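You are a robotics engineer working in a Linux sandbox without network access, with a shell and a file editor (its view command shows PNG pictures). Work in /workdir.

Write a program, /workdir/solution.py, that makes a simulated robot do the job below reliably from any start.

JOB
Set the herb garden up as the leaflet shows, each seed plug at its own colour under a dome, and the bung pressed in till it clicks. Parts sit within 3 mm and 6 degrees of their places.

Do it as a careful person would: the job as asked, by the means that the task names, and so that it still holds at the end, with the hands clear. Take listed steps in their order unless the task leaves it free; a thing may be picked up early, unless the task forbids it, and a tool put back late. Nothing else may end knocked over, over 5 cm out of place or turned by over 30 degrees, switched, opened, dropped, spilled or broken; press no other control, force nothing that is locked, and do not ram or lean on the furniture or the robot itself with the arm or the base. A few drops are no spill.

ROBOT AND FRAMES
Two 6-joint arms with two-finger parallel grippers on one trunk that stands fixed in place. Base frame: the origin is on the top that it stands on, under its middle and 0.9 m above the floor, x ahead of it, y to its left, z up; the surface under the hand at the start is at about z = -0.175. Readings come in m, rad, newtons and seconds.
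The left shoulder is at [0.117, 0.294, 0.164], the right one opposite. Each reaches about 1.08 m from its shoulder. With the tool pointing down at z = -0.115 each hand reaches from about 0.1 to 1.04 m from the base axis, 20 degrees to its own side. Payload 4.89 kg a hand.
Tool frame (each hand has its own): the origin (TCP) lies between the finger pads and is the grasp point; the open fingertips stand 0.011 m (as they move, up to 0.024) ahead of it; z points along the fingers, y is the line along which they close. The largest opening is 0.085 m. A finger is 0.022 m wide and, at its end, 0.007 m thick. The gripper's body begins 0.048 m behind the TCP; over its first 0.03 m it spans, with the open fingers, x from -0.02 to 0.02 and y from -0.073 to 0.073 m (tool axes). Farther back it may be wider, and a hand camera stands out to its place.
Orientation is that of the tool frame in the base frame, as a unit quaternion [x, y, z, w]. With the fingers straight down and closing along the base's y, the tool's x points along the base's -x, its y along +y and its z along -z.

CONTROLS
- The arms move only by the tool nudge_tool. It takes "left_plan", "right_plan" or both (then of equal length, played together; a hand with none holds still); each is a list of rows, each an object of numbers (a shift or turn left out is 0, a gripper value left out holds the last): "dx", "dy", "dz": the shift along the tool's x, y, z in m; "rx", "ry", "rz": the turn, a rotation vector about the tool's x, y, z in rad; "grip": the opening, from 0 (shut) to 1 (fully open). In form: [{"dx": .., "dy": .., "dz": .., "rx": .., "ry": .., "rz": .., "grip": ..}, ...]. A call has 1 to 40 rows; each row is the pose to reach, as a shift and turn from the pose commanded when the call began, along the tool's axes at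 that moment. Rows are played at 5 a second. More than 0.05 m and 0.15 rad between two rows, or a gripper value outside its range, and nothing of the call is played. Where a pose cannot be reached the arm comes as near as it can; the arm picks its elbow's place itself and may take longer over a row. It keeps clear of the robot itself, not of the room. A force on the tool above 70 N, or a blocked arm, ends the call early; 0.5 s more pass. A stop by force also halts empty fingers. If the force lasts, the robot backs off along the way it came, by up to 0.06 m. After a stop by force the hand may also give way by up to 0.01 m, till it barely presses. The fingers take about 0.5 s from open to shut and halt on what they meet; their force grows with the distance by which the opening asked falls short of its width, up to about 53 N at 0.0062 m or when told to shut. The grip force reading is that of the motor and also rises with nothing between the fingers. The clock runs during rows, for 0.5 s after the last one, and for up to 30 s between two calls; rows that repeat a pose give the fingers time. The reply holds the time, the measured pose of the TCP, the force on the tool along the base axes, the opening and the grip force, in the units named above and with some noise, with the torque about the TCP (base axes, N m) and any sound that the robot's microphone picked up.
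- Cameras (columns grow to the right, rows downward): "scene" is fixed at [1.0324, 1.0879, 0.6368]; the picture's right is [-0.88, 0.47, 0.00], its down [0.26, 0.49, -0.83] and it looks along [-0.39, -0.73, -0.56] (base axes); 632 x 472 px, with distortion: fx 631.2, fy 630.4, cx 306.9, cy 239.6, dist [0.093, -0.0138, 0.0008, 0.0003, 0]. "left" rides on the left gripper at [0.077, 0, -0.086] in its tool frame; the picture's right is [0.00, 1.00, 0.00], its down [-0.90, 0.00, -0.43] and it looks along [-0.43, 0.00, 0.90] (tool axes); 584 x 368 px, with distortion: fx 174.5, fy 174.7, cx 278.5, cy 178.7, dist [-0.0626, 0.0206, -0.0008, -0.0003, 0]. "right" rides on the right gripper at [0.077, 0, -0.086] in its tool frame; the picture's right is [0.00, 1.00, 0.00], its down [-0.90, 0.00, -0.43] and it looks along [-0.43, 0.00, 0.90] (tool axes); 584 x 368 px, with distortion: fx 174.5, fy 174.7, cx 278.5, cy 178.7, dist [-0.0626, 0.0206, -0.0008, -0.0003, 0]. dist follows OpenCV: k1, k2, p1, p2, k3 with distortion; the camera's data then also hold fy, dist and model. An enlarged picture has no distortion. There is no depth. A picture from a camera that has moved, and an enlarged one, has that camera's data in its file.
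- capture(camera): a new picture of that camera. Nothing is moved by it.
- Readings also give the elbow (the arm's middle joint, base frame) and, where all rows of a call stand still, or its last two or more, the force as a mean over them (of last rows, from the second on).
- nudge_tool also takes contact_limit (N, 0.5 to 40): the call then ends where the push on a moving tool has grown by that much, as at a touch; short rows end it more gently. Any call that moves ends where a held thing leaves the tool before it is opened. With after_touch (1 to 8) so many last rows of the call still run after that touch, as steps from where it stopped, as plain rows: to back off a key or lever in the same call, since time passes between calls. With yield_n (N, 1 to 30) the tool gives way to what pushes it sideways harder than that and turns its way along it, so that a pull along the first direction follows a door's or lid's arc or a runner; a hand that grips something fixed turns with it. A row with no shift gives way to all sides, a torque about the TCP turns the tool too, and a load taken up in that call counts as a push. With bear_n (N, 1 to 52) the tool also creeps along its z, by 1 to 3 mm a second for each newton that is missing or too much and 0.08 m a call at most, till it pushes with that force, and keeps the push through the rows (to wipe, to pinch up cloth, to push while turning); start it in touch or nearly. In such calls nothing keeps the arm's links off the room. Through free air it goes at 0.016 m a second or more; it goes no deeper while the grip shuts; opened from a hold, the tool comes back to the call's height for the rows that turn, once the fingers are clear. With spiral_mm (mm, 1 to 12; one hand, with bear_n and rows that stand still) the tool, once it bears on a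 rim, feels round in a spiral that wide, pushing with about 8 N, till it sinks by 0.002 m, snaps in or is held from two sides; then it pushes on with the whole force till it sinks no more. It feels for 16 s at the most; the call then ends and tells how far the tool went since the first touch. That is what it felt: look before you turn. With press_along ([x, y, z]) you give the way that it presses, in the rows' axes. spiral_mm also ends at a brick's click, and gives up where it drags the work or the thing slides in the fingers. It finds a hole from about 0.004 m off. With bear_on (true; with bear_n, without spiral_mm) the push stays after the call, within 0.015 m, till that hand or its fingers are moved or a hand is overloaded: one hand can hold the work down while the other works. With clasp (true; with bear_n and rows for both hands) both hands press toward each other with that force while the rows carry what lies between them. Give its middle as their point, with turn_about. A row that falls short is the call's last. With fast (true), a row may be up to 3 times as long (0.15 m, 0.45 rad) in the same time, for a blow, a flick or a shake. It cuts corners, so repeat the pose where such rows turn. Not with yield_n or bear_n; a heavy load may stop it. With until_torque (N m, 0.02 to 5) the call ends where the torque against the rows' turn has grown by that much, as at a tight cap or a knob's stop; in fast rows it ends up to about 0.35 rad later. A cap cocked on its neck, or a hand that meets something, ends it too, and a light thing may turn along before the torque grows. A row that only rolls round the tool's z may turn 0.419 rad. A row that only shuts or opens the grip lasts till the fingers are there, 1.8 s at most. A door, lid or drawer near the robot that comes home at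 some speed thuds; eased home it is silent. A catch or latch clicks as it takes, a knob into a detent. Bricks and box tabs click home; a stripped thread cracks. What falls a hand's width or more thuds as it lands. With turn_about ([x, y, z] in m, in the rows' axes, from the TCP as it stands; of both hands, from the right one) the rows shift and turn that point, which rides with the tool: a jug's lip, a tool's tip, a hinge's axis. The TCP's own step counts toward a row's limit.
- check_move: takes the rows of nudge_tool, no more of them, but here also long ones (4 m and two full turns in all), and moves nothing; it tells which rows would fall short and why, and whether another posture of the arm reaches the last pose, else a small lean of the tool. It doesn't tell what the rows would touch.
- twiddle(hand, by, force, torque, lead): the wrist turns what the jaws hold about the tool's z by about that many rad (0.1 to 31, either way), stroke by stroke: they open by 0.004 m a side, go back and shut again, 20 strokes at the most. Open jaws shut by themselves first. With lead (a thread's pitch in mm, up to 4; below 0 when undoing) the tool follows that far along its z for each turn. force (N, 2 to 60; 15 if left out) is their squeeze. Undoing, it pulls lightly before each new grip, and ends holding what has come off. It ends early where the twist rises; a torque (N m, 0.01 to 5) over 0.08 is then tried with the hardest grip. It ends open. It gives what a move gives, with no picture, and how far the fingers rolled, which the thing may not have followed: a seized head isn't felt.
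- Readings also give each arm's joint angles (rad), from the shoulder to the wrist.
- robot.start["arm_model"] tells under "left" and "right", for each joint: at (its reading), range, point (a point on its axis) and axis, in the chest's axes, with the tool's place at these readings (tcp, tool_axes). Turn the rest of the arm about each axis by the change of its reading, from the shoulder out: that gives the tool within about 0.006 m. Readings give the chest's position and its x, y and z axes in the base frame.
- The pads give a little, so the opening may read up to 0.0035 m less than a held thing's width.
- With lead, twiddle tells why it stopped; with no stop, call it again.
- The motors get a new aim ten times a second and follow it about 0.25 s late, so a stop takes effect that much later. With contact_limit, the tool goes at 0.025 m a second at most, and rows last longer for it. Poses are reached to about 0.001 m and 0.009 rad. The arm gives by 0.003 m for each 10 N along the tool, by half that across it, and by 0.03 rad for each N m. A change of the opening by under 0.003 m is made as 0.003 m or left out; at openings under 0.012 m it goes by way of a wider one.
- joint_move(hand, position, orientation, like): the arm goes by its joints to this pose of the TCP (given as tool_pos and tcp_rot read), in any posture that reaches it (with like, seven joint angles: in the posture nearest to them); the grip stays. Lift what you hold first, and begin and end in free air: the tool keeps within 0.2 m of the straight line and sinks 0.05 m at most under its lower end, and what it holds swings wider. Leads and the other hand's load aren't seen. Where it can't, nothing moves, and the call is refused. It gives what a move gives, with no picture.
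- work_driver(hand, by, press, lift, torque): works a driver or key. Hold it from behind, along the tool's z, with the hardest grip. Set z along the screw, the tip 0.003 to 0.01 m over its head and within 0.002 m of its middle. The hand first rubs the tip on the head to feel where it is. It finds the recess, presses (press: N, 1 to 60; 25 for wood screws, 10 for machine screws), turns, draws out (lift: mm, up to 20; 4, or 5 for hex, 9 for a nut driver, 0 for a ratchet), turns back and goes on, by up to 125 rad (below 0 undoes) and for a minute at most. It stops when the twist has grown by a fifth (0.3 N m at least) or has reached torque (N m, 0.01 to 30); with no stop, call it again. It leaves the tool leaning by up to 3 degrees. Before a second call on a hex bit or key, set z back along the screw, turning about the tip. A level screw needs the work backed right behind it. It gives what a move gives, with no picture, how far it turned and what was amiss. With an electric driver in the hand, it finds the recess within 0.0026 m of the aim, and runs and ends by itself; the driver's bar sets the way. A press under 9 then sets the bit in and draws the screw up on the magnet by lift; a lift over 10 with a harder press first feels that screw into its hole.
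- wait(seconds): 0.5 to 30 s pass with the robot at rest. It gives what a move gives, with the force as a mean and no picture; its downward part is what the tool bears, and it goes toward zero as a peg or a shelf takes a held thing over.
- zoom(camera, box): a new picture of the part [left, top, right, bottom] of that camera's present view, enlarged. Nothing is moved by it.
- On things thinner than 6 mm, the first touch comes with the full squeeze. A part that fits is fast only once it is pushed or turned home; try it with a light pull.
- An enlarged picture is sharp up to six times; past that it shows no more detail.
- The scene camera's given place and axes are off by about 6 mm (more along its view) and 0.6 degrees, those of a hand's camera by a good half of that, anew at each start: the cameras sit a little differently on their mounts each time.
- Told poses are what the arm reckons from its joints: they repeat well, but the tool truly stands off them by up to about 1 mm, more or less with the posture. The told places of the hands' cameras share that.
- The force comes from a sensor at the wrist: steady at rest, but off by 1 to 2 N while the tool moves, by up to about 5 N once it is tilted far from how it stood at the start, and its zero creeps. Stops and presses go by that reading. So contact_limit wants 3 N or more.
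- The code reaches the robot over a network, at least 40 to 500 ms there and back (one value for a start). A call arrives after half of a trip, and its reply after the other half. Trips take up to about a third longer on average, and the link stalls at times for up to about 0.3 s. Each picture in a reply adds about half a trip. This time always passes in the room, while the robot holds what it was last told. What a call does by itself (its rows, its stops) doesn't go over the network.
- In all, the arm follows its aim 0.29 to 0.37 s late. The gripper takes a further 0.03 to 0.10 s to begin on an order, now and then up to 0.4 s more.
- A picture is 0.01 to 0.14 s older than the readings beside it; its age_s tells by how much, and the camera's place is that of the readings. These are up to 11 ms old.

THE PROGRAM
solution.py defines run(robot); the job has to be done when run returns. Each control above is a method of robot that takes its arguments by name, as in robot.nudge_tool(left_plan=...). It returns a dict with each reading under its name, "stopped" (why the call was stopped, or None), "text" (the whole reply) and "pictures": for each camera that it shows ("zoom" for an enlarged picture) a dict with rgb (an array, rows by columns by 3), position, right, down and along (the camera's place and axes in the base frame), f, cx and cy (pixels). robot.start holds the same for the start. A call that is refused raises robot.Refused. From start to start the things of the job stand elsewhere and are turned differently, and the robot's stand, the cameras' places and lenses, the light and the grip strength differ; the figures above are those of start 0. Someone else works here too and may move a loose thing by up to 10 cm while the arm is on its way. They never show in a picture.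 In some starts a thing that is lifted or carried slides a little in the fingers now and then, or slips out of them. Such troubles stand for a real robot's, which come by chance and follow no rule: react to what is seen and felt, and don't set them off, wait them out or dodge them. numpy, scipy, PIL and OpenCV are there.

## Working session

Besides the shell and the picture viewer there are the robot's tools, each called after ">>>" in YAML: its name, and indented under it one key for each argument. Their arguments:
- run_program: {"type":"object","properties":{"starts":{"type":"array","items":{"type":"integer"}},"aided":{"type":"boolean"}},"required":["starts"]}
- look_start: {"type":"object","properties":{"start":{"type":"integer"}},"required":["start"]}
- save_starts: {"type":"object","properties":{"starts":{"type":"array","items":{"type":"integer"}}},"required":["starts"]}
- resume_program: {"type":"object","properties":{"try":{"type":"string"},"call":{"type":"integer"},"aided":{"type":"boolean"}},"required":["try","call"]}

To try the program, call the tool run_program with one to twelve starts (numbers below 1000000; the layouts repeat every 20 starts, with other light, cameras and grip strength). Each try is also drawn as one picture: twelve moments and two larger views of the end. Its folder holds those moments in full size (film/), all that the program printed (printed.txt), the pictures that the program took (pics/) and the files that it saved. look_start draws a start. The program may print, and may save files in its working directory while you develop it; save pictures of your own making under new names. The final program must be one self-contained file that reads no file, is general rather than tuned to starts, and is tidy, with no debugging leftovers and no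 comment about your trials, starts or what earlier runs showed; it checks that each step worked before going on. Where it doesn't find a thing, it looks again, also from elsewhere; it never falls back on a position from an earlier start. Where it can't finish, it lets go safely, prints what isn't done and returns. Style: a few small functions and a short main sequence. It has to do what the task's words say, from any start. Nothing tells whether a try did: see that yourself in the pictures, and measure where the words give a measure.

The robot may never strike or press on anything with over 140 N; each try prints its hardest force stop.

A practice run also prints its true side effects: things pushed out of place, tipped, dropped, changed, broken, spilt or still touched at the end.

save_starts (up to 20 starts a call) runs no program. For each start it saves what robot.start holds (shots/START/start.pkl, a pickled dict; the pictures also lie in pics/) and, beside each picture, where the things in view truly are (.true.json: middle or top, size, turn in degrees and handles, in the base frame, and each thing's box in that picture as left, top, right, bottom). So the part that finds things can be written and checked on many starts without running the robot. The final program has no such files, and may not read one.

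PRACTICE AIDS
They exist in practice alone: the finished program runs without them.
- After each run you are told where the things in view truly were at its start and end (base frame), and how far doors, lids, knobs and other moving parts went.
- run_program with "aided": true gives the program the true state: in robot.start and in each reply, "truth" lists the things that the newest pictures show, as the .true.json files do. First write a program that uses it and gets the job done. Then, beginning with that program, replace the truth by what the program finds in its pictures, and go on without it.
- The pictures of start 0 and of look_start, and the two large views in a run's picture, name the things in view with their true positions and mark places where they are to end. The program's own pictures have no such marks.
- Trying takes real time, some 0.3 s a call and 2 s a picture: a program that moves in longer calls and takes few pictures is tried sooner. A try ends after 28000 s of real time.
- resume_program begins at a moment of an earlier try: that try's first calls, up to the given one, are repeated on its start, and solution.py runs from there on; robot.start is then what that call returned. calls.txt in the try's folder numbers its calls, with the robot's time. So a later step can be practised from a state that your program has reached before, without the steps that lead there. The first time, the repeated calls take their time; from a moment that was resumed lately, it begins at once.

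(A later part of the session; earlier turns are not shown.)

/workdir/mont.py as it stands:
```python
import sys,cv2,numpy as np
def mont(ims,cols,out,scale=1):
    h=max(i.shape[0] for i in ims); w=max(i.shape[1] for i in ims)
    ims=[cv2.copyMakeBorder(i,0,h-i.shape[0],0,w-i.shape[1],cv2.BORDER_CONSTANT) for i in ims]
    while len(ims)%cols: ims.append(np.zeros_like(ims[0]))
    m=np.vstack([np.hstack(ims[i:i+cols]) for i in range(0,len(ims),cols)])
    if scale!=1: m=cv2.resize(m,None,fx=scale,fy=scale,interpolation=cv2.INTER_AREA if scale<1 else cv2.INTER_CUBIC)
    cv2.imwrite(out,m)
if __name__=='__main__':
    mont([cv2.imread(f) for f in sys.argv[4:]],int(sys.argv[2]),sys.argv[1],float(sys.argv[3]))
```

```bash
cd /workdir; ls; ls runs; wc -l src/*.py dev.py dv.py
```

```text
armtest.py
build.sh
c1.py
cal1.pkl
dev.py
dv.py
explore_base.py
geo.py
m1.py
m2.py
m3.py
m4.py
m5.py
m6.py
m7.py
mont.py
pics
runs
shots
sol.py
solution.py
src
start0
t1.py
t2.py
v
002_start11
003_start1
004_start1
005_start1
006_start0
007_start0
007_start11
007_start17
008_start1
  201 src/a_kit.py
  231 src/b_sight.py
  147 src/c_arm.py
  152 src/d_job.py
  250 src/e_main.py
   64 dev.py
   83 dv.py
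 1128 total
```

```bash
cd /workdir; cat src/a_kit.py src/b_sight.py
```

```text
"""Sets up the herb garden: pump, deck, net cups, seed plugs, domes, bung, post and lamp.

Every part is found by fitting its outline to pictures of the hand cameras. It is measured
again in the fingers, eased into its place by touch and then checked by sight.
Lengths are in metres, except in the tables of shapes, which are in millimetres.
"""
from dataclasses import dataclass, field
from itertools import permutations, product

import cv2
import numpy as np
from scipy.ndimage import maximum_filter
from scipy.spatial.transform import Rotation

MM = 0.001
PI = np.pi
UP = np.array([0., 0, 1])


class Stuck(Exception):
    """The job cannot go on."""


# ---------------------------------------------------------------- frames

def frame(place=(0, 0, 0), turn=(0, 0, 0)):
    """The 4x4 frame with this origin and this rotation vector."""
    result = np.eye(4)
    result[:3, :3] = cv2.Rodrigues(np.array(turn, float))[0]
    result[:3, 3] = place
    return result


def spin(yaw):
    return frame(turn=(0, 0, yaw))


def raised(pose, height):
    return frame((0, 0, height)) @ pose


def carry(pose, points):
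    return np.asarray(points) @ pose[:3, :3].T + pose[:3, 3]


def turn_of(pose):
    return Rotation.from_matrix(pose[:3, :3]).as_rotvec()


def gap(pose, other):
    return np.linalg.norm(pose[:3, 3] - other[:3, 3])


def wrap(angle):
    return (angle + PI) % (2 * PI) - PI


inverse = np.linalg.inv


# ---------------------------------------------------------------- the kit

# hue, its tolerance (degrees), least and most saturation, least and most brightness
COLOURS = {
    'sage': (142, 28, .13, .5, .15, 1), 'cream': (70, 60, 0, .3, .45, 1),
    'black': (0, 360, 0, .6, 0, .2), 'dark': (0, 360, 0, .8, 0, .55),
    'teal': (184, 16, .25, 1, .4, 1), 'orange': (30, 11, .55, 1, .62, 1),
    'green': (112, 20, .28, 1, .35, 1), 'yellow': (52, 12, .42, 1, .55, 1),
    'red': (2, 12, .58, 1, .45, 1), 'purple': (272, 24, .28, 1, .3, 1),
    'blue': (219, 11, .45, 1, .4, 1), 'pale': (0, 360, 0, .3, .3, 1),
    'any': (0, 360, 0, 1, 0, 1),
}
SEEDS = ('green', 'yellow', 'red', 'purple', 'blue')


def block(colour, width, depth, z0, z1, x=0, y=0, corner=0, wall=0):
    """An upright prism: a rectangle grown by a radius that may change from z0 to z1."""
    return [x, y, width / 2 - corner, depth / 2 - corner, corner, corner, z0, z1, wall], colour


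def cone(colour, r0, r1, z0, z1, x=0, y=0, wall=0):
    return [x, y, 0, 0, r0, r1, z0, z1, wall], colour


def outline(x, y, half_x, half_y, radius, z):
    """Points with tangents round a rounded rectangle."""
    rows = []
    for k, (out, half) in enumerate([(half_x, half_y), (half_y, half_x)] * 2):
        normal, along = np.exp(.5j * PI * k), np.exp(.5j * PI * (k + 1))
        count = int(np.clip(half / (5 * MM), 4, 14))
        for s in np.linspace(-half, half, count + 2)[1:-1] if half else ():
            rows.append((normal * (out + radius) + along * s, along))
        count = 4 if half_x or radius < 6 * MM else 8
        for a in np.exp(.5j * PI * (np.arange(count) + .5) / count) if radius > 0 else ():
            rows.append((normal * (out + radius * a) + along * half, along * a))
    return np.array([[x + p.real, y + p.imag, z, t.real, t.imag, 0] for p, t in rows])


def line(start, end):
    start, end = np.array(start), np.array(end)
    length = np.linalg.norm(end - start)
    steps = np.linspace(0, 1, int(np.clip(length / (3 * MM), 3, 16)) + 2)[1:-1, None]
    return np.hstack([start + steps * (end - start), 0 * steps + (end - start) / length])


class Shape:
    """A part as a list of prisms. Flat ones are marks and holes."""

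    def __init__(self, *pieces, turns=0, lean=0):
        self.prisms = np.array([piece[0] for piece in pieces], float) * MM
        self.colours = [list(COLOURS).index(piece[1]) for piece in pieces]
        self.solids = self.prisms[self.prisms[:, 7] > self.prisms[:, 6]]
        self.turns = turns      # ways round in which it looks the same; 0 for a round part
        self.stance = frame(turn=(lean, 0, 0))
        self.rims = np.vstack([self.tinted(rim, k) for k, p in enumerate(self.prisms) for rim in self.edges_of(*p)])
        self.rims = self.rims[np.unique(self.rims[:, :3].round(5), axis=0, return_index=True)[1]]
        self.crown = UP * self.prisms[-1, 7]
        self.radius = np.hypot(*self.rims[:, :2].T).max()

    @staticmethod
    def edges_of(x, y, half_x, half_y, r0, r1, z0, z1, _):
        yield outline(x, y, half_x, half_y, r0, z0)
        yield outline(x, y, half_x, half_y, r1, z1)
        for a, b in product((x - half_x, x + half_x), (y - half_y, y + half_y)) if z1 > z0 and not r0 else ():
            yield line((a, b, z0), (a, b, z1))

    def tinted(self, edge, prism):
        return np.c_[edge, np.full(len(edge), self.colours[prism])]

    def edges(self, eye):
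        """Rows of point, tangent and colour: the rims, and the flanks of round pieces as the eye sees them."""
        rows = [self.rims]
        for k, (x, y, half_x, _, r0, r1, z0, z1, _) in enumerate(self.prisms):
            if half_x or z1 - z0 < 5 * MM:
                continue
            sight = complex(eye[0] - x, eye[1] - y)
            cosine = (r0 + (r1 - r0) * (eye[2] - z0) / (z1 - z0)) / max(abs(sight), 1e-6)
            for side in (-1, 1) if abs(cosine) < 1 else ():
                u = sight / abs(sight) * np.exp(1j * side * np.arccos(cosine))
                rows.append(self.tinted(line((x + r0 * u.real, y + r0 * u.imag, z0),
                                             (x + r1 * u.real, y + r1 * u.imag, z1)), k))
        return np.vstack(rows)

    def distance(self, points):
        """From each point to the solid; below zero inside it."""
        x, y, half_x, half_y, r0, r1, z0, z1, wall = self.solids.T
        px, py, pz = (points[..., k, None] for k in range(3))
        dx, dy = abs(px - x) - half_x, abs(py - y) - half_y
        side = np.hypot(np.maximum(dx, 0), np.maximum(dy, 0)) + np.minimum(np.maximum(dx, dy), 0)
        side -= r0 + (r1 - r0) * np.clip((pz - z0) / (z1 - z0), 0, 1)
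        side = np.where(wall > 0, abs(side + wall / 2) - wall / 2, side)
        end = np.maximum(z0 - pz, pz - z1)
        return (np.hypot(np.maximum(side, 0), np.maximum(end, 0)) + np.minimum(np.maximum(side, end), 0)).min(-1)


HOLES = [(-92, 24), (0, 24), (92, 24), (-46, -26), (46, -26)]
MARKS = [(x, 54 * np.sign(y)) for x, y in HOLES]
BUNG_HOLE, CRADLE, SOCKET = (100, -38), (-60, 0), (0, 83)

SHAPES = {
    'tank': Shape(block('sage', 252, 132, 0, 70, wall=3), block('sage', 34, 34, 0, 70, *SOCKET, wall=7.15),
                  block('sage', 19.7, 19.7, 70, 70, *SOCKET), block('cream', 42, 42, 4, 21, *CRADLE, wall=4.5),
                  block('cream', 33.4, 33.4, 21, 21, *CRADLE), turns=1),
    'deck': Shape(block('cream', 240, 120, 0, 6), block('cream', 11, 33, 6, 25.5, 0, -29),
                  cone('cream', 7.7, 7.7, 6, 6, *BUNG_HOLE), *[cone('cream', 16.5, 16.5, 6, 6, *h) for h in HOLES],
                  *[block('cream', 30, 7, 6, 6, *m) for m in MARKS], turns=1),
    'lamp': Shape(block('sage', 30, 30, 0, 26), block('sage', 21.5, 69, 0, 26, 0, -49.5),
                  block('sage', 170, 55, 0, 9, 0, -72, corner=20.5), turns=1),
    'post': Shape(block('any', 16, 16, 0, 142.7), block('pale', 11.8, 11.8, 145.5, 145.5), turns=4),
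    'leaflet': Shape(block('pale', 420, 300, -1, 0, 0, 156), turns=1, lean=1.035),
    'pump': Shape(cone('dark', 16, 16, 0, 32), cone('dark', 16, 13, 32, 36), cone('teal', 4, 4, 36, 43)),
    'cup': Shape(cone('dark', 12.5, 15.5, 0, 29.5), cone('dark', 22, 22, 29.5, 32), cone('dark', 17.8, 17.8, 32, 40.5),
                 cone('dark', 17.8, 16, 40.5, 42), cone('black', 13.8, 13.8, 42, 42)),
    'dome': Shape(cone('pale', 22.5, 22.5, 0, 21), cone('pale', 22.5, 16, 21, 34), cone('pale', 12, 12, 34, 34)),
    'bung': Shape(cone('orange', 7.3, 7.3, 0, 7), cone('orange', 11, 11, 7, 19.5), cone('orange', 11, 9, 19.5, 22)),
    **{seed: Shape(cone('dark', 9.5, 12.4, 0, 36.5), cone(seed, 8.6, 8.6, 36.5, 54)) for seed in SEEDS},
}


@dataclass(eq=False)
class Thing:
    kind: str
    pose: np.ndarray
    score: float = 0

    @property
    def shape(self):
        return SHAPES[self.kind]

    def points(self):
        return carry(self.pose, self.shape.rims[:, :3])

    def distance(self, points):
        return self.shape.distance(carry(inverse(self.pose), points))

    def overlaps(self, other):
        """Whether this thing's middle lies within the other's bounds."""
        middle = carry(inverse(other.pose), self.points().mean(0))
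        rims = other.shape.rims[:, :3]
        return other.distance(self.points().mean(0)) < 5 * MM or (other.kind == 'tank' and (abs(middle[:2]) < rims[:, :2].max(0) * (1, .66)).all())


# ---------------------------------------------------------------- sight

def finger_reach(opening):
    """How far the fingertips stand ahead of the TCP."""
    return np.interp(opening / MM, (0, 13, 26, 43, 60, 85), (24.1, 24.6, 23.9, 22.4, 19.3, 11.1)) * MM


def grain(image, floor):
    """Per pixel, the doubled direction of the edge's normal as a complex number; its size is near 1 on a clear edge."""
    x, y = cv2.Sobel(image, -1, 1, 0, scale=1 / 8), cv2.Sobel(image, -1, 0, 1, scale=1 / 8)
    xx, yy, xy = (cv2.GaussianBlur(cv2.transform(a * b, np.ones((1, 3))), (0, 0), .9) for a, b in ((x, x), (y, y), (x, y)))
    return (xx - yy + 2j * xy) / (xx + yy + floor)


class View:
    """A picture of a hand camera. The correction to its told frame is shared by all its pictures."""

    def __init__(self, picture, tool, opening, correction):
        self.told = np.eye(4)
        self.told[:3] = np.transpose([picture[key] for key in ('right', 'down', 'along', 'position')])
        self.correction = correction
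        self.focus = np.array([picture['f'], picture.get('fy', picture['f'])])
        self.centre = np.array([picture['cx'], picture['cy']])
        self.bend = picture.get('dist', np.zeros(5))
        rgb = np.asarray(picture['rgb'], np.float32) / 255
        self.size = np.array(rgb.shape[1::-1])
        self.image = cv2.GaussianBlur(np.sqrt(rgb) * 255, (0, 0), .8)
        self.hsv = cv2.cvtColor(cv2.GaussianBlur(rgb, (0, 0), .8), cv2.COLOR_RGB2HSV)
        self.clear = self.past_fingers(inverse(tool) @ self.told, opening)
        hue, saturation, value = self.hsv.transpose(2, 0, 1)
        self.masks = np.dstack([(abs((hue - h + 180) % 360 - 180) <= spread) & (s0 <= saturation) & (saturation <= s1)
                                & (v0 <= value) & (value <= v1 + .01) for h, spread, s0, s1, v0, v1 in COLOURS.values()])
        self.near = cv2.dilate(self.masks.astype(np.uint8), np.ones((5, 5), np.uint8))
        self.grain = grain(self.image, 4)

    def past_fingers(self, mount, opening):
        """The pixels whose line of sight passes the gripper."""
        u, v = np.meshgrid(*map(np.arange, self.size))
        rays = np.dstack([(np.dstack([u, v]) - self.centre) / self.focus, np.ones(u.shape)]) @ mount[:3, :3].T
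        length = (mount[0, 3] - 15 * MM) / np.maximum(-rays[..., 0], 1e-6)
        y, z = 1.4 * length * rays[..., 1], mount[2, 3] + length * rays[..., 2]
        return (z > finger_reach(opening) + 3 * MM) | ((abs(y) < opening / 2) & (z > -30 * MM))

    @property
    def pose(self):
        return self.told @ frame(self.correction[:3], self.correction[3:])

    def project(self, points):
        local = carry(inverse(self.pose), points)
        flat = local[..., :2] / np.maximum(local[..., 2:], MM)
        if self.bend[0]:
            k1, k2, p1, p2, _ = self.bend
            square = (flat ** 2).sum(-1, keepdims=True)
            flat = flat * (1 + k1 * square + k2 * square ** 2 + 2 * (flat @ (p2, p1))[..., None]) + square * (p2, p1)
        return flat * self.focus + self.centre

    def read(self, pixels, *layer):
        """The index of these pixels and whether each shows the room."""
        inside = np.clip(pixels, 2, self.size - 3)
        u, v = np.moveaxis(np.rint(inside).astype(int), -1, 0)
        return (v, u), self.clear[v, u] & (inside == pixels).all(-1)

    def sample(self, layers, points):
        index, seen = self.read(self.project(points))
        return layers[index], seen

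    def pixel(self, point):
        """The size of a pixel at this point."""
        return max(carry(inverse(self.pose), point)[2], .05) / self.focus[0]

    def edges(self, thing, others=()):
        """Points, normals in the picture and colours of the edges that face the camera."""
        eye = self.pose[:3, 3]
        rows = thing.shape.edges(carry(inverse(thing.pose), eye))
        points = carry(thing.pose, rows[:, :3])
        sight = (eye - points) / np.linalg.norm(eye - points, axis=1, keepdims=True)
        rays = points[:, None] + sight[:, None] * np.geomspace(MM, .14, 30)[:, None]
        free = np.all([other.distance(rays).min(1) > -.15 * MM for other in (thing, *others)], axis=0)
        along = self.project(carry(thing.pose, rows[:, :3] + 1e-4 * rows[:, 3:6])) - self.project(points)
        return points[free], np.exp(1j * np.arctan2(along[:, 0], -along[:, 1]))[free], rows[free, 6].astype(int)

    def evidence(self, pixels, normals, colours):
        """How clearly each pixel shows an edge of that direction and colour, and whether it is in view."""
        index, seen = self.read(pixels)
        return (self.grain[index] / normals ** 2).real * self.near[(*index, colours)] * seen, seen

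    def match(self, thing, width, others):
        """Shifts the thing's edges as a whole onto the picture's, then pairs each point with an edge near it."""
        points, normals, colours = self.edges(thing, others)
        pixels = self.project(points)
        width = np.clip(width / self.pixel(thing.pose[:3, 3]), 1.5, 60)
        if width > 3 and len(points):
            spokes = pixels - pixels.mean(0)
            spokes /= np.linalg.norm(spokes, axis=1).max()
            moves = np.array(list(product(*[np.linspace(-1, 1, 2 * min(int(width / 1.5), n) + 1) for n in (12, 12, 3)])))
            trials = pixels + width * (moves[:, None, :2] + .6 * moves[:, None, 2:] * spokes)
            scores = self.evidence(trials[:, ::2], normals[::2], colours[::2])[0].sum(1)
            pixels, width = trials[np.argmax(scores * (1 - .1 * (moves ** 2).sum(1)))], max(3, width / 3)
        seen = self.read(pixels)[1]
        points, pixels, normals = points[seen], pixels[seen], normals[seen]
        steps = np.arange(-np.ceil(width) - 1, np.ceil(width) + 1.1, .5)
        probes = (pixels @ (1, 1j))[:, None] + normals[:, None] * (steps[:, None] + (-1.5j, 0, 1.5j)).ravel()
        if not len(points):
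            return points, pixels, pixels, np.zeros(0)
        profile = cv2.remap(self.image, np.float32(probes.real), np.float32(probes.imag), cv2.INTER_LINEAR,
                            borderMode=cv2.BORDER_REPLICATE).reshape(len(points), -1, 3, 3).mean(2)
        slope, steps = np.linalg.norm(profile[:, 2:] - profile[:, :-2], axis=2), steps[1:-1]
        best = np.clip(np.argmax(slope * np.exp(-.7 * (steps / width) ** 2), axis=1), 1, len(steps) - 2)
        before, peak, after = (slope[np.arange(len(points)), best + k] for k in (-1, 0, 1))
        offset = steps[best] + .5 * np.clip(.5 * (before - after) / np.minimum(before - 2 * peak + after, -1e-6), -1, 1)
        normals = np.c_[normals.real, normals.imag]
        weights = peak ** 2 / (peak ** 2 + 25) * (peak >= np.maximum(before, after))
        return carry(inverse(thing.pose), points), pixels + offset[:, None] * normals, normals, weights


def judge(thing, views, others=()):
    """How well the pictures show the thing, from 0 to 1."""
    total = np.zeros(2)
    for view in views:
        points, normals, colours = view.edges(thing, others)
        total += np.sum(view.evidence(view.project(points), normals, colours), axis=1) / max(len(points), 1)
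    return total[0] / (total[1] + .15 * len(views)) * crowned(thing.shape, views, carry(thing.pose, thing.shape.crown))


def crowned(shape, views, points):
    """For a round part, the share of the pictures that show the colour of its top at these points."""
    if shape.turns:
        return 1
    shown, seen = zip(*[view.sample(view.near[..., shape.colours[-1]], points) for view in views])
    return np.sum(np.multiply(shown, seen), axis=0) / np.maximum(np.sum(seen, axis=0), 1)


def fit(thing, views, widths, freedom, axes=np.eye(4), others=(), camera=None):
    """Moves the thing onto its edges. Freedom is the likely error of its shift and turn along the axes.
    A camera's correction, if given, is fitted along with it."""
    first, pivot = thing.pose, axes.copy()
    pivot[:3, 3] = first[:3, 3] if axes[:3, 3].max() == 0 else axes[:3, 3]
    scale = np.r_[freedom, [] if camera is None else [4 * MM, 4 * MM, 8 * MM, .008, .008, .008]]
    state = np.r_[np.zeros(6), [] if camera is None else camera / scale[6:]]

    def misfit(state):
        change = state * scale
        thing.pose = pivot @ frame(change[:3], change[3:6]) @ inverse(pivot) @ first
        if camera is not None:
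            camera[:] = change[6:]
        return np.concatenate([((view.project(carry(thing.pose, points)) - pixels) * normals).sum(1)
                               for view, (points, pixels, normals, _) in zip(views, pairs)])

    for width in widths:
        pairs = [view.match(thing, width * MM, others) for view in views]
        strength = np.concatenate([pair[3] for pair in pairs])
        slack = np.concatenate([np.full(len(pair[3]), max(.6, .15 * width * MM / view.pixel(first[:3, 3])))
                                for view, pair in zip(views, pairs)])
        slopes = np.transpose([misfit(state + step) - misfit(state) for step in 1e-3 * np.eye(len(state))]) / 1e-3
        for _ in range(5):
            error = misfit(state)
            weighted = slopes.T * strength / (slack ** 2 + error ** 2) / 4
            state = state - np.linalg.solve(weighted @ slopes + np.eye(len(state)), weighted @ error + state)
        misfit(state)
    thing.score = judge(thing, views, others)
    return thing


def ground(centre, reach, step, height):
    """A square grid of points at one height."""
    x, y = np.meshgrid(*[np.arange(c - reach, c + reach + step / 2, step) for c in centre[:2]])
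    return np.dstack([x, y, np.full(x.shape, height)])


def table_height(views, guess):
    """The height at which the pictures agree best."""
    def agreement(height):
        grid = ground(np.mean([view.pose[:3, 3] for view in views], axis=0), .55, 5 * MM, height)
        total = count = 0
        for view in views:
            colour, seen = view.sample(cv2.GaussianBlur(view.image, (0, 0), 1), grid)
            detail = colour - cv2.GaussianBlur(colour, (0, 0), 2)
            total = total + detail / (np.linalg.norm(detail, axis=2, keepdims=True) + 2) * seen[..., None]
            count = count + (np.linalg.norm(detail, axis=2) / (np.linalg.norm(detail, axis=2) + 2) * seen) ** 2
        return ((total ** 2).sum() - count.sum()) / count.sum()
    return max(guess + np.arange(-.2, .2, 5 * MM), key=agreement)


def edge_map(views, grid, colour):
    """The grain of the level plane through the grid, beside one colour, as a mean over the pictures."""
    total, count = 0, .3 * np.sqrt(len(views))
    for view in views:
        pixels = np.float32(view.project(grid))
        seen = view.read(pixels)[1]
        if seen.any():
            stretch = np.median(np.linalg.norm(np.gradient(pixels, axis=0), axis=2)[seen])
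            image = cv2.GaussianBlur(view.image, (0, 0), stretch / 2)
            near = cv2.blur(np.float32(view.near[..., colour]), (int(2 * stretch) | 1,) * 2)
            total = total + grain(cv2.remap(image, pixels, None, cv2.INTER_LINEAR, borderMode=cv2.BORDER_REPLICATE), 12) \
                * (cv2.remap(near, pixels, None, cv2.INTER_NEAREST) > .1) * seen
            count = count + seen
    return np.complex64(total / count * np.ones(grid.shape[:2]))


STANDING = np.array([20 * MM, 20 * MM, 4 * MM, 0, 0, .2])


def find(kind, views, level, count, centre=(.45, 0), reach=.8):
    """Candidates for things of one kind that stand on the level, the likeliest first."""
    shape = SHAPES[kind]
    step = np.clip(shape.radius / 24, 2 * MM, 9 * MM)
    model = Thing(kind, shape.stance)
    points, tangents = model.points(), shape.rims[:, 3:6] @ shape.stance[:3, :3].T
    heights = np.round(points[:, 2] / (2 * step)) * 2 * step
    usable = (abs(tangents[:, 2]) < .1) & (model.distance(points + 2 * MM * UP) > .5 * MM)
    yaws = np.arange(0, 2 * PI / shape.turns, 1.3 * step / shape.radius) if shape.turns else [0]
    grid, half = ground(centre, reach, step, level), int(shape.radius / step) + 2
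    scores = np.zeros((len(yaws), *grid.shape[:2]), np.float32)
    for height, colour in set(zip(heights[usable], shape.rims[usable, 6])):
        group = usable & (heights == height) & (shape.rims[:, 6] == colour)
        field = edge_map(views, grid + (0, 0, points[group, 2].mean()), int(colour))
        for score, yaw in zip(scores, yaws):
            cells = np.rint(carry(spin(yaw), points[group]) / step).astype(int) + half
            kernel = np.zeros((2 * half + 1,) * 2, np.complex64)
            np.add.at(kernel, (cells[:, 1], cells[:, 0]), -(tangents[group, :2] @ (1, 1j) * np.exp(1j * yaw)) ** 2)
            for part in (np.real, np.imag):
                score += cv2.filter2D(part(field).copy(), -1, part(kernel).copy(), borderType=cv2.BORDER_CONSTANT)
    scores *= crowned(shape, views, grid + shape.crown) / usable.sum()
    peaks = np.argwhere((scores == maximum_filter(scores, (len(yaws) // 8 + 1, 7, 7), mode='wrap')) & (scores > .1))
    found = [Thing(kind, frame(grid[row, column], (0, 0, yaws[turn])) @ shape.stance)
             for turn, row, column in peaks[np.argsort(-scores[tuple(peaks.T)])[:count]]]
    for thing in found:
        fit(thing, views, max(shape.radius / MM, 20) / np.array([6, 12, 24, 48, 80]), STANDING * (1, 1, 1, 0, 0, shape.turns > 0))
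    return sorted(found, key=lambda thing: -thing.score)
```

```bash
cd /workdir; cat src/c_arm.py src/d_job.py
```

```text
# ---------------------------------------------------------------- arms

DOWN = np.diag([-1., 1, -1, 1])


def pointing(place, yaw, lean=0):
    """A tool frame that points down, leant about the line along which the fingers close."""
    return frame(place, (0, 0, yaw)) @ frame(turn=(0, lean, 0)) @ DOWN


def heading(pose):
    return np.arctan2(-pose[0, 1], pose[1, 1])


def between(start, end, step, angle=.13):
    """Poses along the straight way from start (left out) to end."""
    change = inverse(start) @ end
    turn = turn_of(change)
    count = int(max(np.linalg.norm(change[:3, 3]) / step, np.linalg.norm(turn) / angle)) + 1
    return [start @ frame(change[:3, 3] * k / count, turn * k / count) for k in range(1, count + 1)]


def gripper_balls(opening):
    """Balls (x, y, z, radius) that cover the gripper and its camera, in the tool frame."""
    half, tip = opening / MM / 2, finger_reach(opening) / MM
    finger = [(half, tip), (half + 7, tip), (half + 13, tip - 7), (half + 13, tip - 18), (half + 13, tip - 29),
              (half + 13, tip - 40), (half + 22, tip - 43), (half + 31, tip - 47)]
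    balls = [(x, side * y, z, 0) for x in (-11, 0, 11) for side in (-1, 1) for y, z in finger]
    balls += [(0, side * y, z, 20) for side in (-1, 1) for y, z in ((half + 14, tip - 62), (50, -70), (50, -92))]
    balls += [(0, 0, -70, 22), (0, 0, -115, 42), (-40, 0, -110, 28), (55, 0, -108, 30), (82, 0, -104, 32)]
    return np.array(balls) * MM


class Arm:
    """One arm. Both share the dictionary of newest readings."""

    def __init__(self, robot, name, readings):
        self.robot, self.name, self.readings = robot, name, readings
        self.side = 1 if name == 'left' else -1
        self.base = np.add(robot.start['chest position'], robot.start['arm_model'][name]['point'][0])
        self.correction = np.zeros(6)
        self.lens = View(robot.start['pictures'][name], self.pose, self.opening, np.zeros(6))
        self.mount = inverse(self.pose) @ self.lens.told
        self.rests = []                 # poses out of the other arm's way, each with its balls
        self.held = self.hold = None    # the thing in the fingers and its frame in the tool's

    @property
    def pose(self):
        result = frame(self.readings[self.name + '_tool_pos'])
        result[:3, :3] = Rotation.from_quat(self.readings[self.name + '_tcp_rot']).as_matrix()
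        return result

    @property
    def opening(self):
        return self.readings[self.name + '_opening']

    def balls(self, tool, opening):
        """Balls that cover the arm with the tool at this pose, and the wrist's roll; None out of reach."""
        wrist = tool[:3, 3] - .242 * tool[:3, 2]
        span = wrist - self.base
        if np.hypot(*span[:2]) < .25:
            return None
        swing = np.arctan2(span[1], span[0]) + self.side * np.arcsin(.1333 / np.hypot(*span[:2]))
        out = np.array([np.cos(swing), np.sin(swing), 0])
        inward = self.side * np.cross(out, UP)
        link = self.side * np.cross(inward, tool[:3, 2])
        link /= np.linalg.norm(link)
        knuckle = wrist - .1 * link
        reach = complex((knuckle - self.base) @ out, knuckle[2] - self.base[2])
        roll = np.arctan2(link @ tool[:3, 1], -link @ tool[:3, 0])
        if not .2 < abs(reach) < .8 or abs(roll) > 2.9:
            return None
        rise = np.angle(reach) + np.arccos((abs(reach) ** 2 + .425 ** 2 - .392 ** 2) / (2 * .425 * abs(reach)))
        elbow = self.base + .425 * (np.cos(rise) * out + np.sin(rise) * UP)
        limbs = [(wrist, tool[:3, 3] - .15 * tool[:3, 2], .05), (knuckle + .015 * inward, wrist, .058),
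                 (knuckle - .15 * inward, knuckle, .058), (elbow, knuckle - .127 * inward, .058),
                 (self.base + .138 * inward, elbow + .138 * inward, .072), (self.base, self.base + .16 * inward, .08)]
        hand = gripper_balls(opening)
        return np.vstack([np.c_[carry(tool, hand[:, :3]), hand[:, 3]]]
                         + [np.c_[np.linspace(a, b, 6), np.full(6, r)] for a, b, r in limbs]), roll

    def sweep(self, start, end):
        """Poses along an arc round the arm's base, with the wrist rolling within its range."""
        def polar(pose):
            place = complex(*(pose[:2, 3] - self.base[:2]))
            swing = np.angle(place) + self.side * np.arcsin(min(.1333 / abs(place), 1))
            return np.r_[np.angle(place), abs(place), pose[2, 3], swing + wrap(heading(pose) - swing),
                         turn_of(spin(-heading(pose)) @ pose @ DOWN)]
        a, b = polar(start), polar(end)
        change = abs(b - a)
        count = int(max((change[0] * max(a[1], b[1]) + change[1] + change[2]) / .04, change[3:].sum() / .135)) + 1
        return [frame((self.base[0] + r * np.cos(az), self.base[1] + r * np.sin(az), z), (0, 0, yaw))
                @ frame(turn=tilt) @ DOWN for az, r, z, yaw, *tilt in np.linspace(a, b, count + 1)[1:]]

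    def nudge(self, rows, **options):
        reply = self.robot.nudge_tool(**{self.name + '_plan': rows}, **options)
        self.readings.update(reply)
        return reply

    def follow(self, poses, opening=None, **options):
        """Plays the poses and tells whether it got through them."""
        size = 40 if options else 21
        for first in range(0, len(poses), size):
            changes = [inverse(self.pose) @ pose for pose in poses[first:first + size]]
            rows = [dict(zip(('dx', 'dy', 'dz', 'rx', 'ry', 'rz'), np.r_[c[:3, 3], turn_of(c)].tolist())) for c in changes]
            if opening is not None:
                rows[0]['grip'] = float(np.clip(opening / .0852, 0, 1))
            if self.nudge(rows, **options)['stopped']:
                return False
        return True

    def move(self, goal, opening=None):
        return self.follow(between(self.pose, goal, .03) + [goal] * 2, opening)

    def settle(self, goal):
        """Moves to the goal and takes out what is left of the error."""
        for _ in range(3):
            if not self.move(goal) or (gap(self.pose, goal) < .3 * MM
                                       and np.linalg.norm(turn_of(inverse(goal) @ self.pose)) < .004):
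                break

    def feel(self, goal, force, step=2 * MM):
        """Goes slowly to the goal and tells whether it met something on the way."""
        return not self.follow(between(self.pose, goal, step), contact_limit=force)

    def grip(self, opening):
        self.nudge([{'grip': float(np.clip(opening / .0852, 0, 1))}] * 2)

    def look(self, points=None):
        """A picture of the hand's camera, enlarged round the points if any are given."""
        if points is None:
            picture = self.robot.capture(camera=self.name)['pictures'][self.name]
        else:
            self.lens.told = self.pose @ self.mount
            size, pixels = self.lens.size, np.clip(self.lens.project(points), 0, self.lens.size)
            half = size * np.clip(((np.ptp(pixels, axis=0) + 12) / size).max(), 1 / 6, 1) / 2
            middle = np.clip((pixels.min(0) + pixels.max(0)) / 2, half, size - half)
            box = np.rint(np.r_[middle - half, middle + half]).astype(int).tolist()
            picture = self.robot.zoom(camera=self.name, box=box)['pictures']['zoom']
        return View(picture, self.pose, self.opening, self.correction)

    def viewpoint(self, target, distance, yaw, lean=0):
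        """The tool pose from which the camera sees the target clear of the fingers."""
        tool = pointing((0, 0, 0), yaw, lean)
        return frame(target - carry(tool @ self.mount, distance * np.array([0, -.34, .94]))) @ tool


# ---------------------------------------------------------------- the table

SMALL = ('pump', 'cup', 'dome', 'bung', *SEEDS)
BODY = Shape(cone('any', 60, 60, 0, 900), *[cone('any', 80, 80, 0, 230, 60, y) for y in (-420, 420)])
HAND = len(gripper_balls(0))


class Bench:
    """The robot and what it knows of the table."""

    def __init__(self, robot):
        readings = dict(robot.start)
        self.arms = [Arm(robot, name, readings) for name in ('left', 'right')]
        self.loose, self.built, self.scenery = [], [], []
        self.level = None

    def other(self, arm):
        return self.arms[arm.side > 0]

    def cost(self, arm, tool, opening, margin=7 * MM, ignore=None):
        """Near 0 for an easy pose with the margin clear all round, over 1 where something would be touched."""
        posture = arm.balls(tool, opening)
        if posture is None:
            return 9
        balls, roll = posture
        room = [(thing.distance(balls[:, :3]) - balls[:, 3]).min()
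                for thing in self.loose + self.built + self.scenery if thing is not ignore]
        room += [(BODY.distance(balls[:HAND + 18, :3]) - balls[:HAND + 18, 3]).min(),
                 max((apart(balls, parked) for _, parked in self.other(arm).rests), default=1),
                 (balls[:, 2] - balls[:, 3]).min() - self.level + margin / 2]
        return min(max(1 - min(room) / margin, 0), 8) + .02 * abs(roll) + .2 * max(abs(roll) - 2.5, 0)

    def travel(self, arm, goal, opening=None):
        """Up, across above everything on the way, and down to the goal. Tells whether the hand got there."""
        start = arm.pose
        load = gripper_balls(arm.opening)[:48:4, :3]
        if arm.held:
            load = np.vstack([load, carry(arm.hold, arm.held.shape.rims[::2, :3])])

        def route(height):
            ends = [raised(pose, max(height - pose[2, 3], 0)) for pose in (start, goal)]
            return ends[:1] + arm.sweep(*ends)

        def is_clear(poses):
            points = np.vstack([carry(pose, load) for pose in poses])
            return (points[:, 2].min() > self.level + .072
                    and all(thing.distance(points).min() > .022 for thing in self.loose + self.built)
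                    and all(self.cost(arm, pose, arm.opening) < max(.5, worst) for pose in poses[1:]))

        worst = min(self.cost(arm, goal, arm.opening), 1) + .1
        heights = np.arange(min(start[2, 3], goal[2, 3]), self.level + .4, .02)
        poses = route(next((height for height in heights if is_clear(route(height))), self.level + .36))
        self.make_way(arm, poses + [goal])
        poses = between(start, poses[0], .03) + poses + poses[-1:] + between(poses[-1], goal, .03) + [goal] * 2
        return arm.follow(poses, opening) and gap(arm.pose, goal) < 6 * MM

    def make_way(self, arm, poses):
        """Sends the other arm to a rest from which it does not hinder these poses."""
        other = self.other(arm)
        needed = np.vstack([posture[0] for posture in (arm.balls(pose, .085) for pose in poses) if posture] or [[9] * 4])
        rest, _ = max(other.rests, key=lambda rest: min(apart(needed, rest[1]), .05) - .01 * gap(rest[0], other.pose))
        if gap(other.pose, rest) > .02:
            top = raised(other.pose, max(rest[2, 3] - other.pose[2, 3], 0))
            other.follow(between(other.pose, top, .035) + [top] + other.sweep(top, rest) + [rest])

    def survey(self):
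        """Finds the table, the leaflet and the tank, trues both cameras and notes the loose parts."""
        guess, views = self.arms[0].pose[2, 3] - .32, []
        for arm in self.arms:
            top = raised(arm.pose, .1)
            for yaw in (0, -1.4, 1.4):
                arm.move(top @ spin(yaw))
                views.append(arm.look())
        self.level = table_height(views, guess) - 4 * MM
        self.scenery = [thing for thing in find('leaflet', views, self.level, 20)
                        if thing.score > .25 and thing.pose[0, 3] > .12][:1]
        tank = next(iter(find('tank', views, self.level, 3)), None)
        if tank is None:
            raise Stuck('the tank was not found')
        self.built = [tank]
        for arm in self.arms:
            rests = [frame(arm.base * (1, 1, 0), (0, 0, arm.side * swing)) @ pointing((.44, 0, self.level + .4), 0)
                     for swing in (-.2, 0, .3, .6, .9)]
            rests = [pose for pose in rests if self.cost(arm, pose, .085, .025) < .5] or rests[:1]
            arm.rests = [(pose, arm.balls(pose, .085)[0]) for pose in rests]
        for arm in self.arms:
            self.true_camera(arm, tank)
        self.level = tank.pose[2, 3]
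        for thing in self.scenery:
            fit(thing, views, (12, 8, 4), STANDING + (0, 0, 0, .02, 0, 0))
        for kind in GRASPS:
            self.note(find(kind, views, self.level + 3 * MM, 8 if kind in ('cup', 'dome', 'post') else 4), .25)
        return tank

    def true_camera(self, arm, tank):
        """Fits the camera's mounting to pictures of the tank from several sides."""
        views, middle = [], carry(tank.pose, (0, .01, .05))
        for yaw, lean in ((-1.9, .35), (-.6, -.35), (.6, .35), (1.9, -.35)):
            poses = [arm.viewpoint(middle, .3, yaw * turn, lean * tilt) for turn in (1, .6) for tilt in (1, -1, 0)]
            pose = next((pose for pose in poses if self.cost(arm, pose, .085, .02) < .5), None)
            if pose is not None and self.travel(arm, pose):
                views.append(arm.look(tank.points()))
        if len(views) < 2 or fit(tank, views, (20, 12, 8, 5, 3, 2, 1.5, 1), STANDING, camera=arm.correction).score < .3:
            raise Stuck('the tank could not be measured')

    def note(self, found, least):
        """Enters good finds among the loose things, in the stead of what was noted at their places."""
        for thing in sorted(found, key=lambda thing: thing.score):
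            if thing.score > least and not any(thing.overlaps(other) for other in self.built + self.scenery):
                rivals = [other for other in self.loose if thing.overlaps(other) or other.overlaps(thing)]
                if all(other.kind == thing.kind or other.score < thing.score for other in rivals):
                    self.loose = [other for other in self.loose if other not in rivals] + [thing]

    def scan(self, arm, kinds, centre, reach, view=None):
        view = view or arm.look()
        for kind in kinds:
            self.note(find(kind, [view], self.level + 3 * MM, 5, centre, reach), .33)

    def candidates(self, kind):
        """The loose things of a kind. While none is known, the hands look over the table bit by bit."""
        middle = self.built[0].pose[:3, 3]
        stations = [np.array([x, y, self.level]) for x in (.1, .27, .44, .61, .78) for y in np.arange(-.6, .7, .25)]
        for station in sorted(stations, key=lambda station: np.linalg.norm(station - middle)):
            if any(thing.kind == kind for thing in self.loose):
                break
            options = [(arm, arm.viewpoint(station, .38, yaw)) for arm in self.arms for yaw in (0, -1.5, 1.5, 2.6, -2.6)]
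            arm, pose = min(options, key=lambda way: self.cost(*way, .085, .02) + gap(way[0].pose, way[1]) / 5)
            if self.cost(arm, pose, .085, .02) < .6 and self.travel(arm, pose):
                self.scan(arm, GRASPS, station, .22, arm.look(ground(station, .12, .24, self.level).reshape(-1, 3)))
        return [thing for thing in self.loose if thing.kind == kind]

    def track(self, arm, view):
        """Follows the garden as a whole, should it have been moved. Tells whether it was seen."""
        guide = next((thing for thing in self.built if thing.kind == 'deck'), self.built[0])
        others = [thing for thing in self.built + [arm.held] if thing and thing is not guide]
        seen = fit(Thing(guide.kind, guide.pose), [view], (5, 2.5, 1.2, .7), SEATED, others=others)
        if seen.score < .25:
            view = arm.look()
            found = find(guide.kind, [view], guide.pose[2, 3], 3, guide.pose[:3, 3], .25)
            seen = max([seen] + [fit(thing, [view], (3, 1.5, 1), SEATED, others=[arm.held] * bool(arm.held))
                                 for thing in found], key=lambda thing: thing.score)
        if seen.score >= .25:
            change = seen.pose @ inverse(guide.pose)
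            for thing in self.built:
                thing.pose = change @ thing.pose
        return seen.score >= .25


def apart(balls, others):
    return (np.linalg.norm(balls[:, None, :3] - others[:, :3], axis=2) - balls[:, 3:] - others[:, 3]).min()
```

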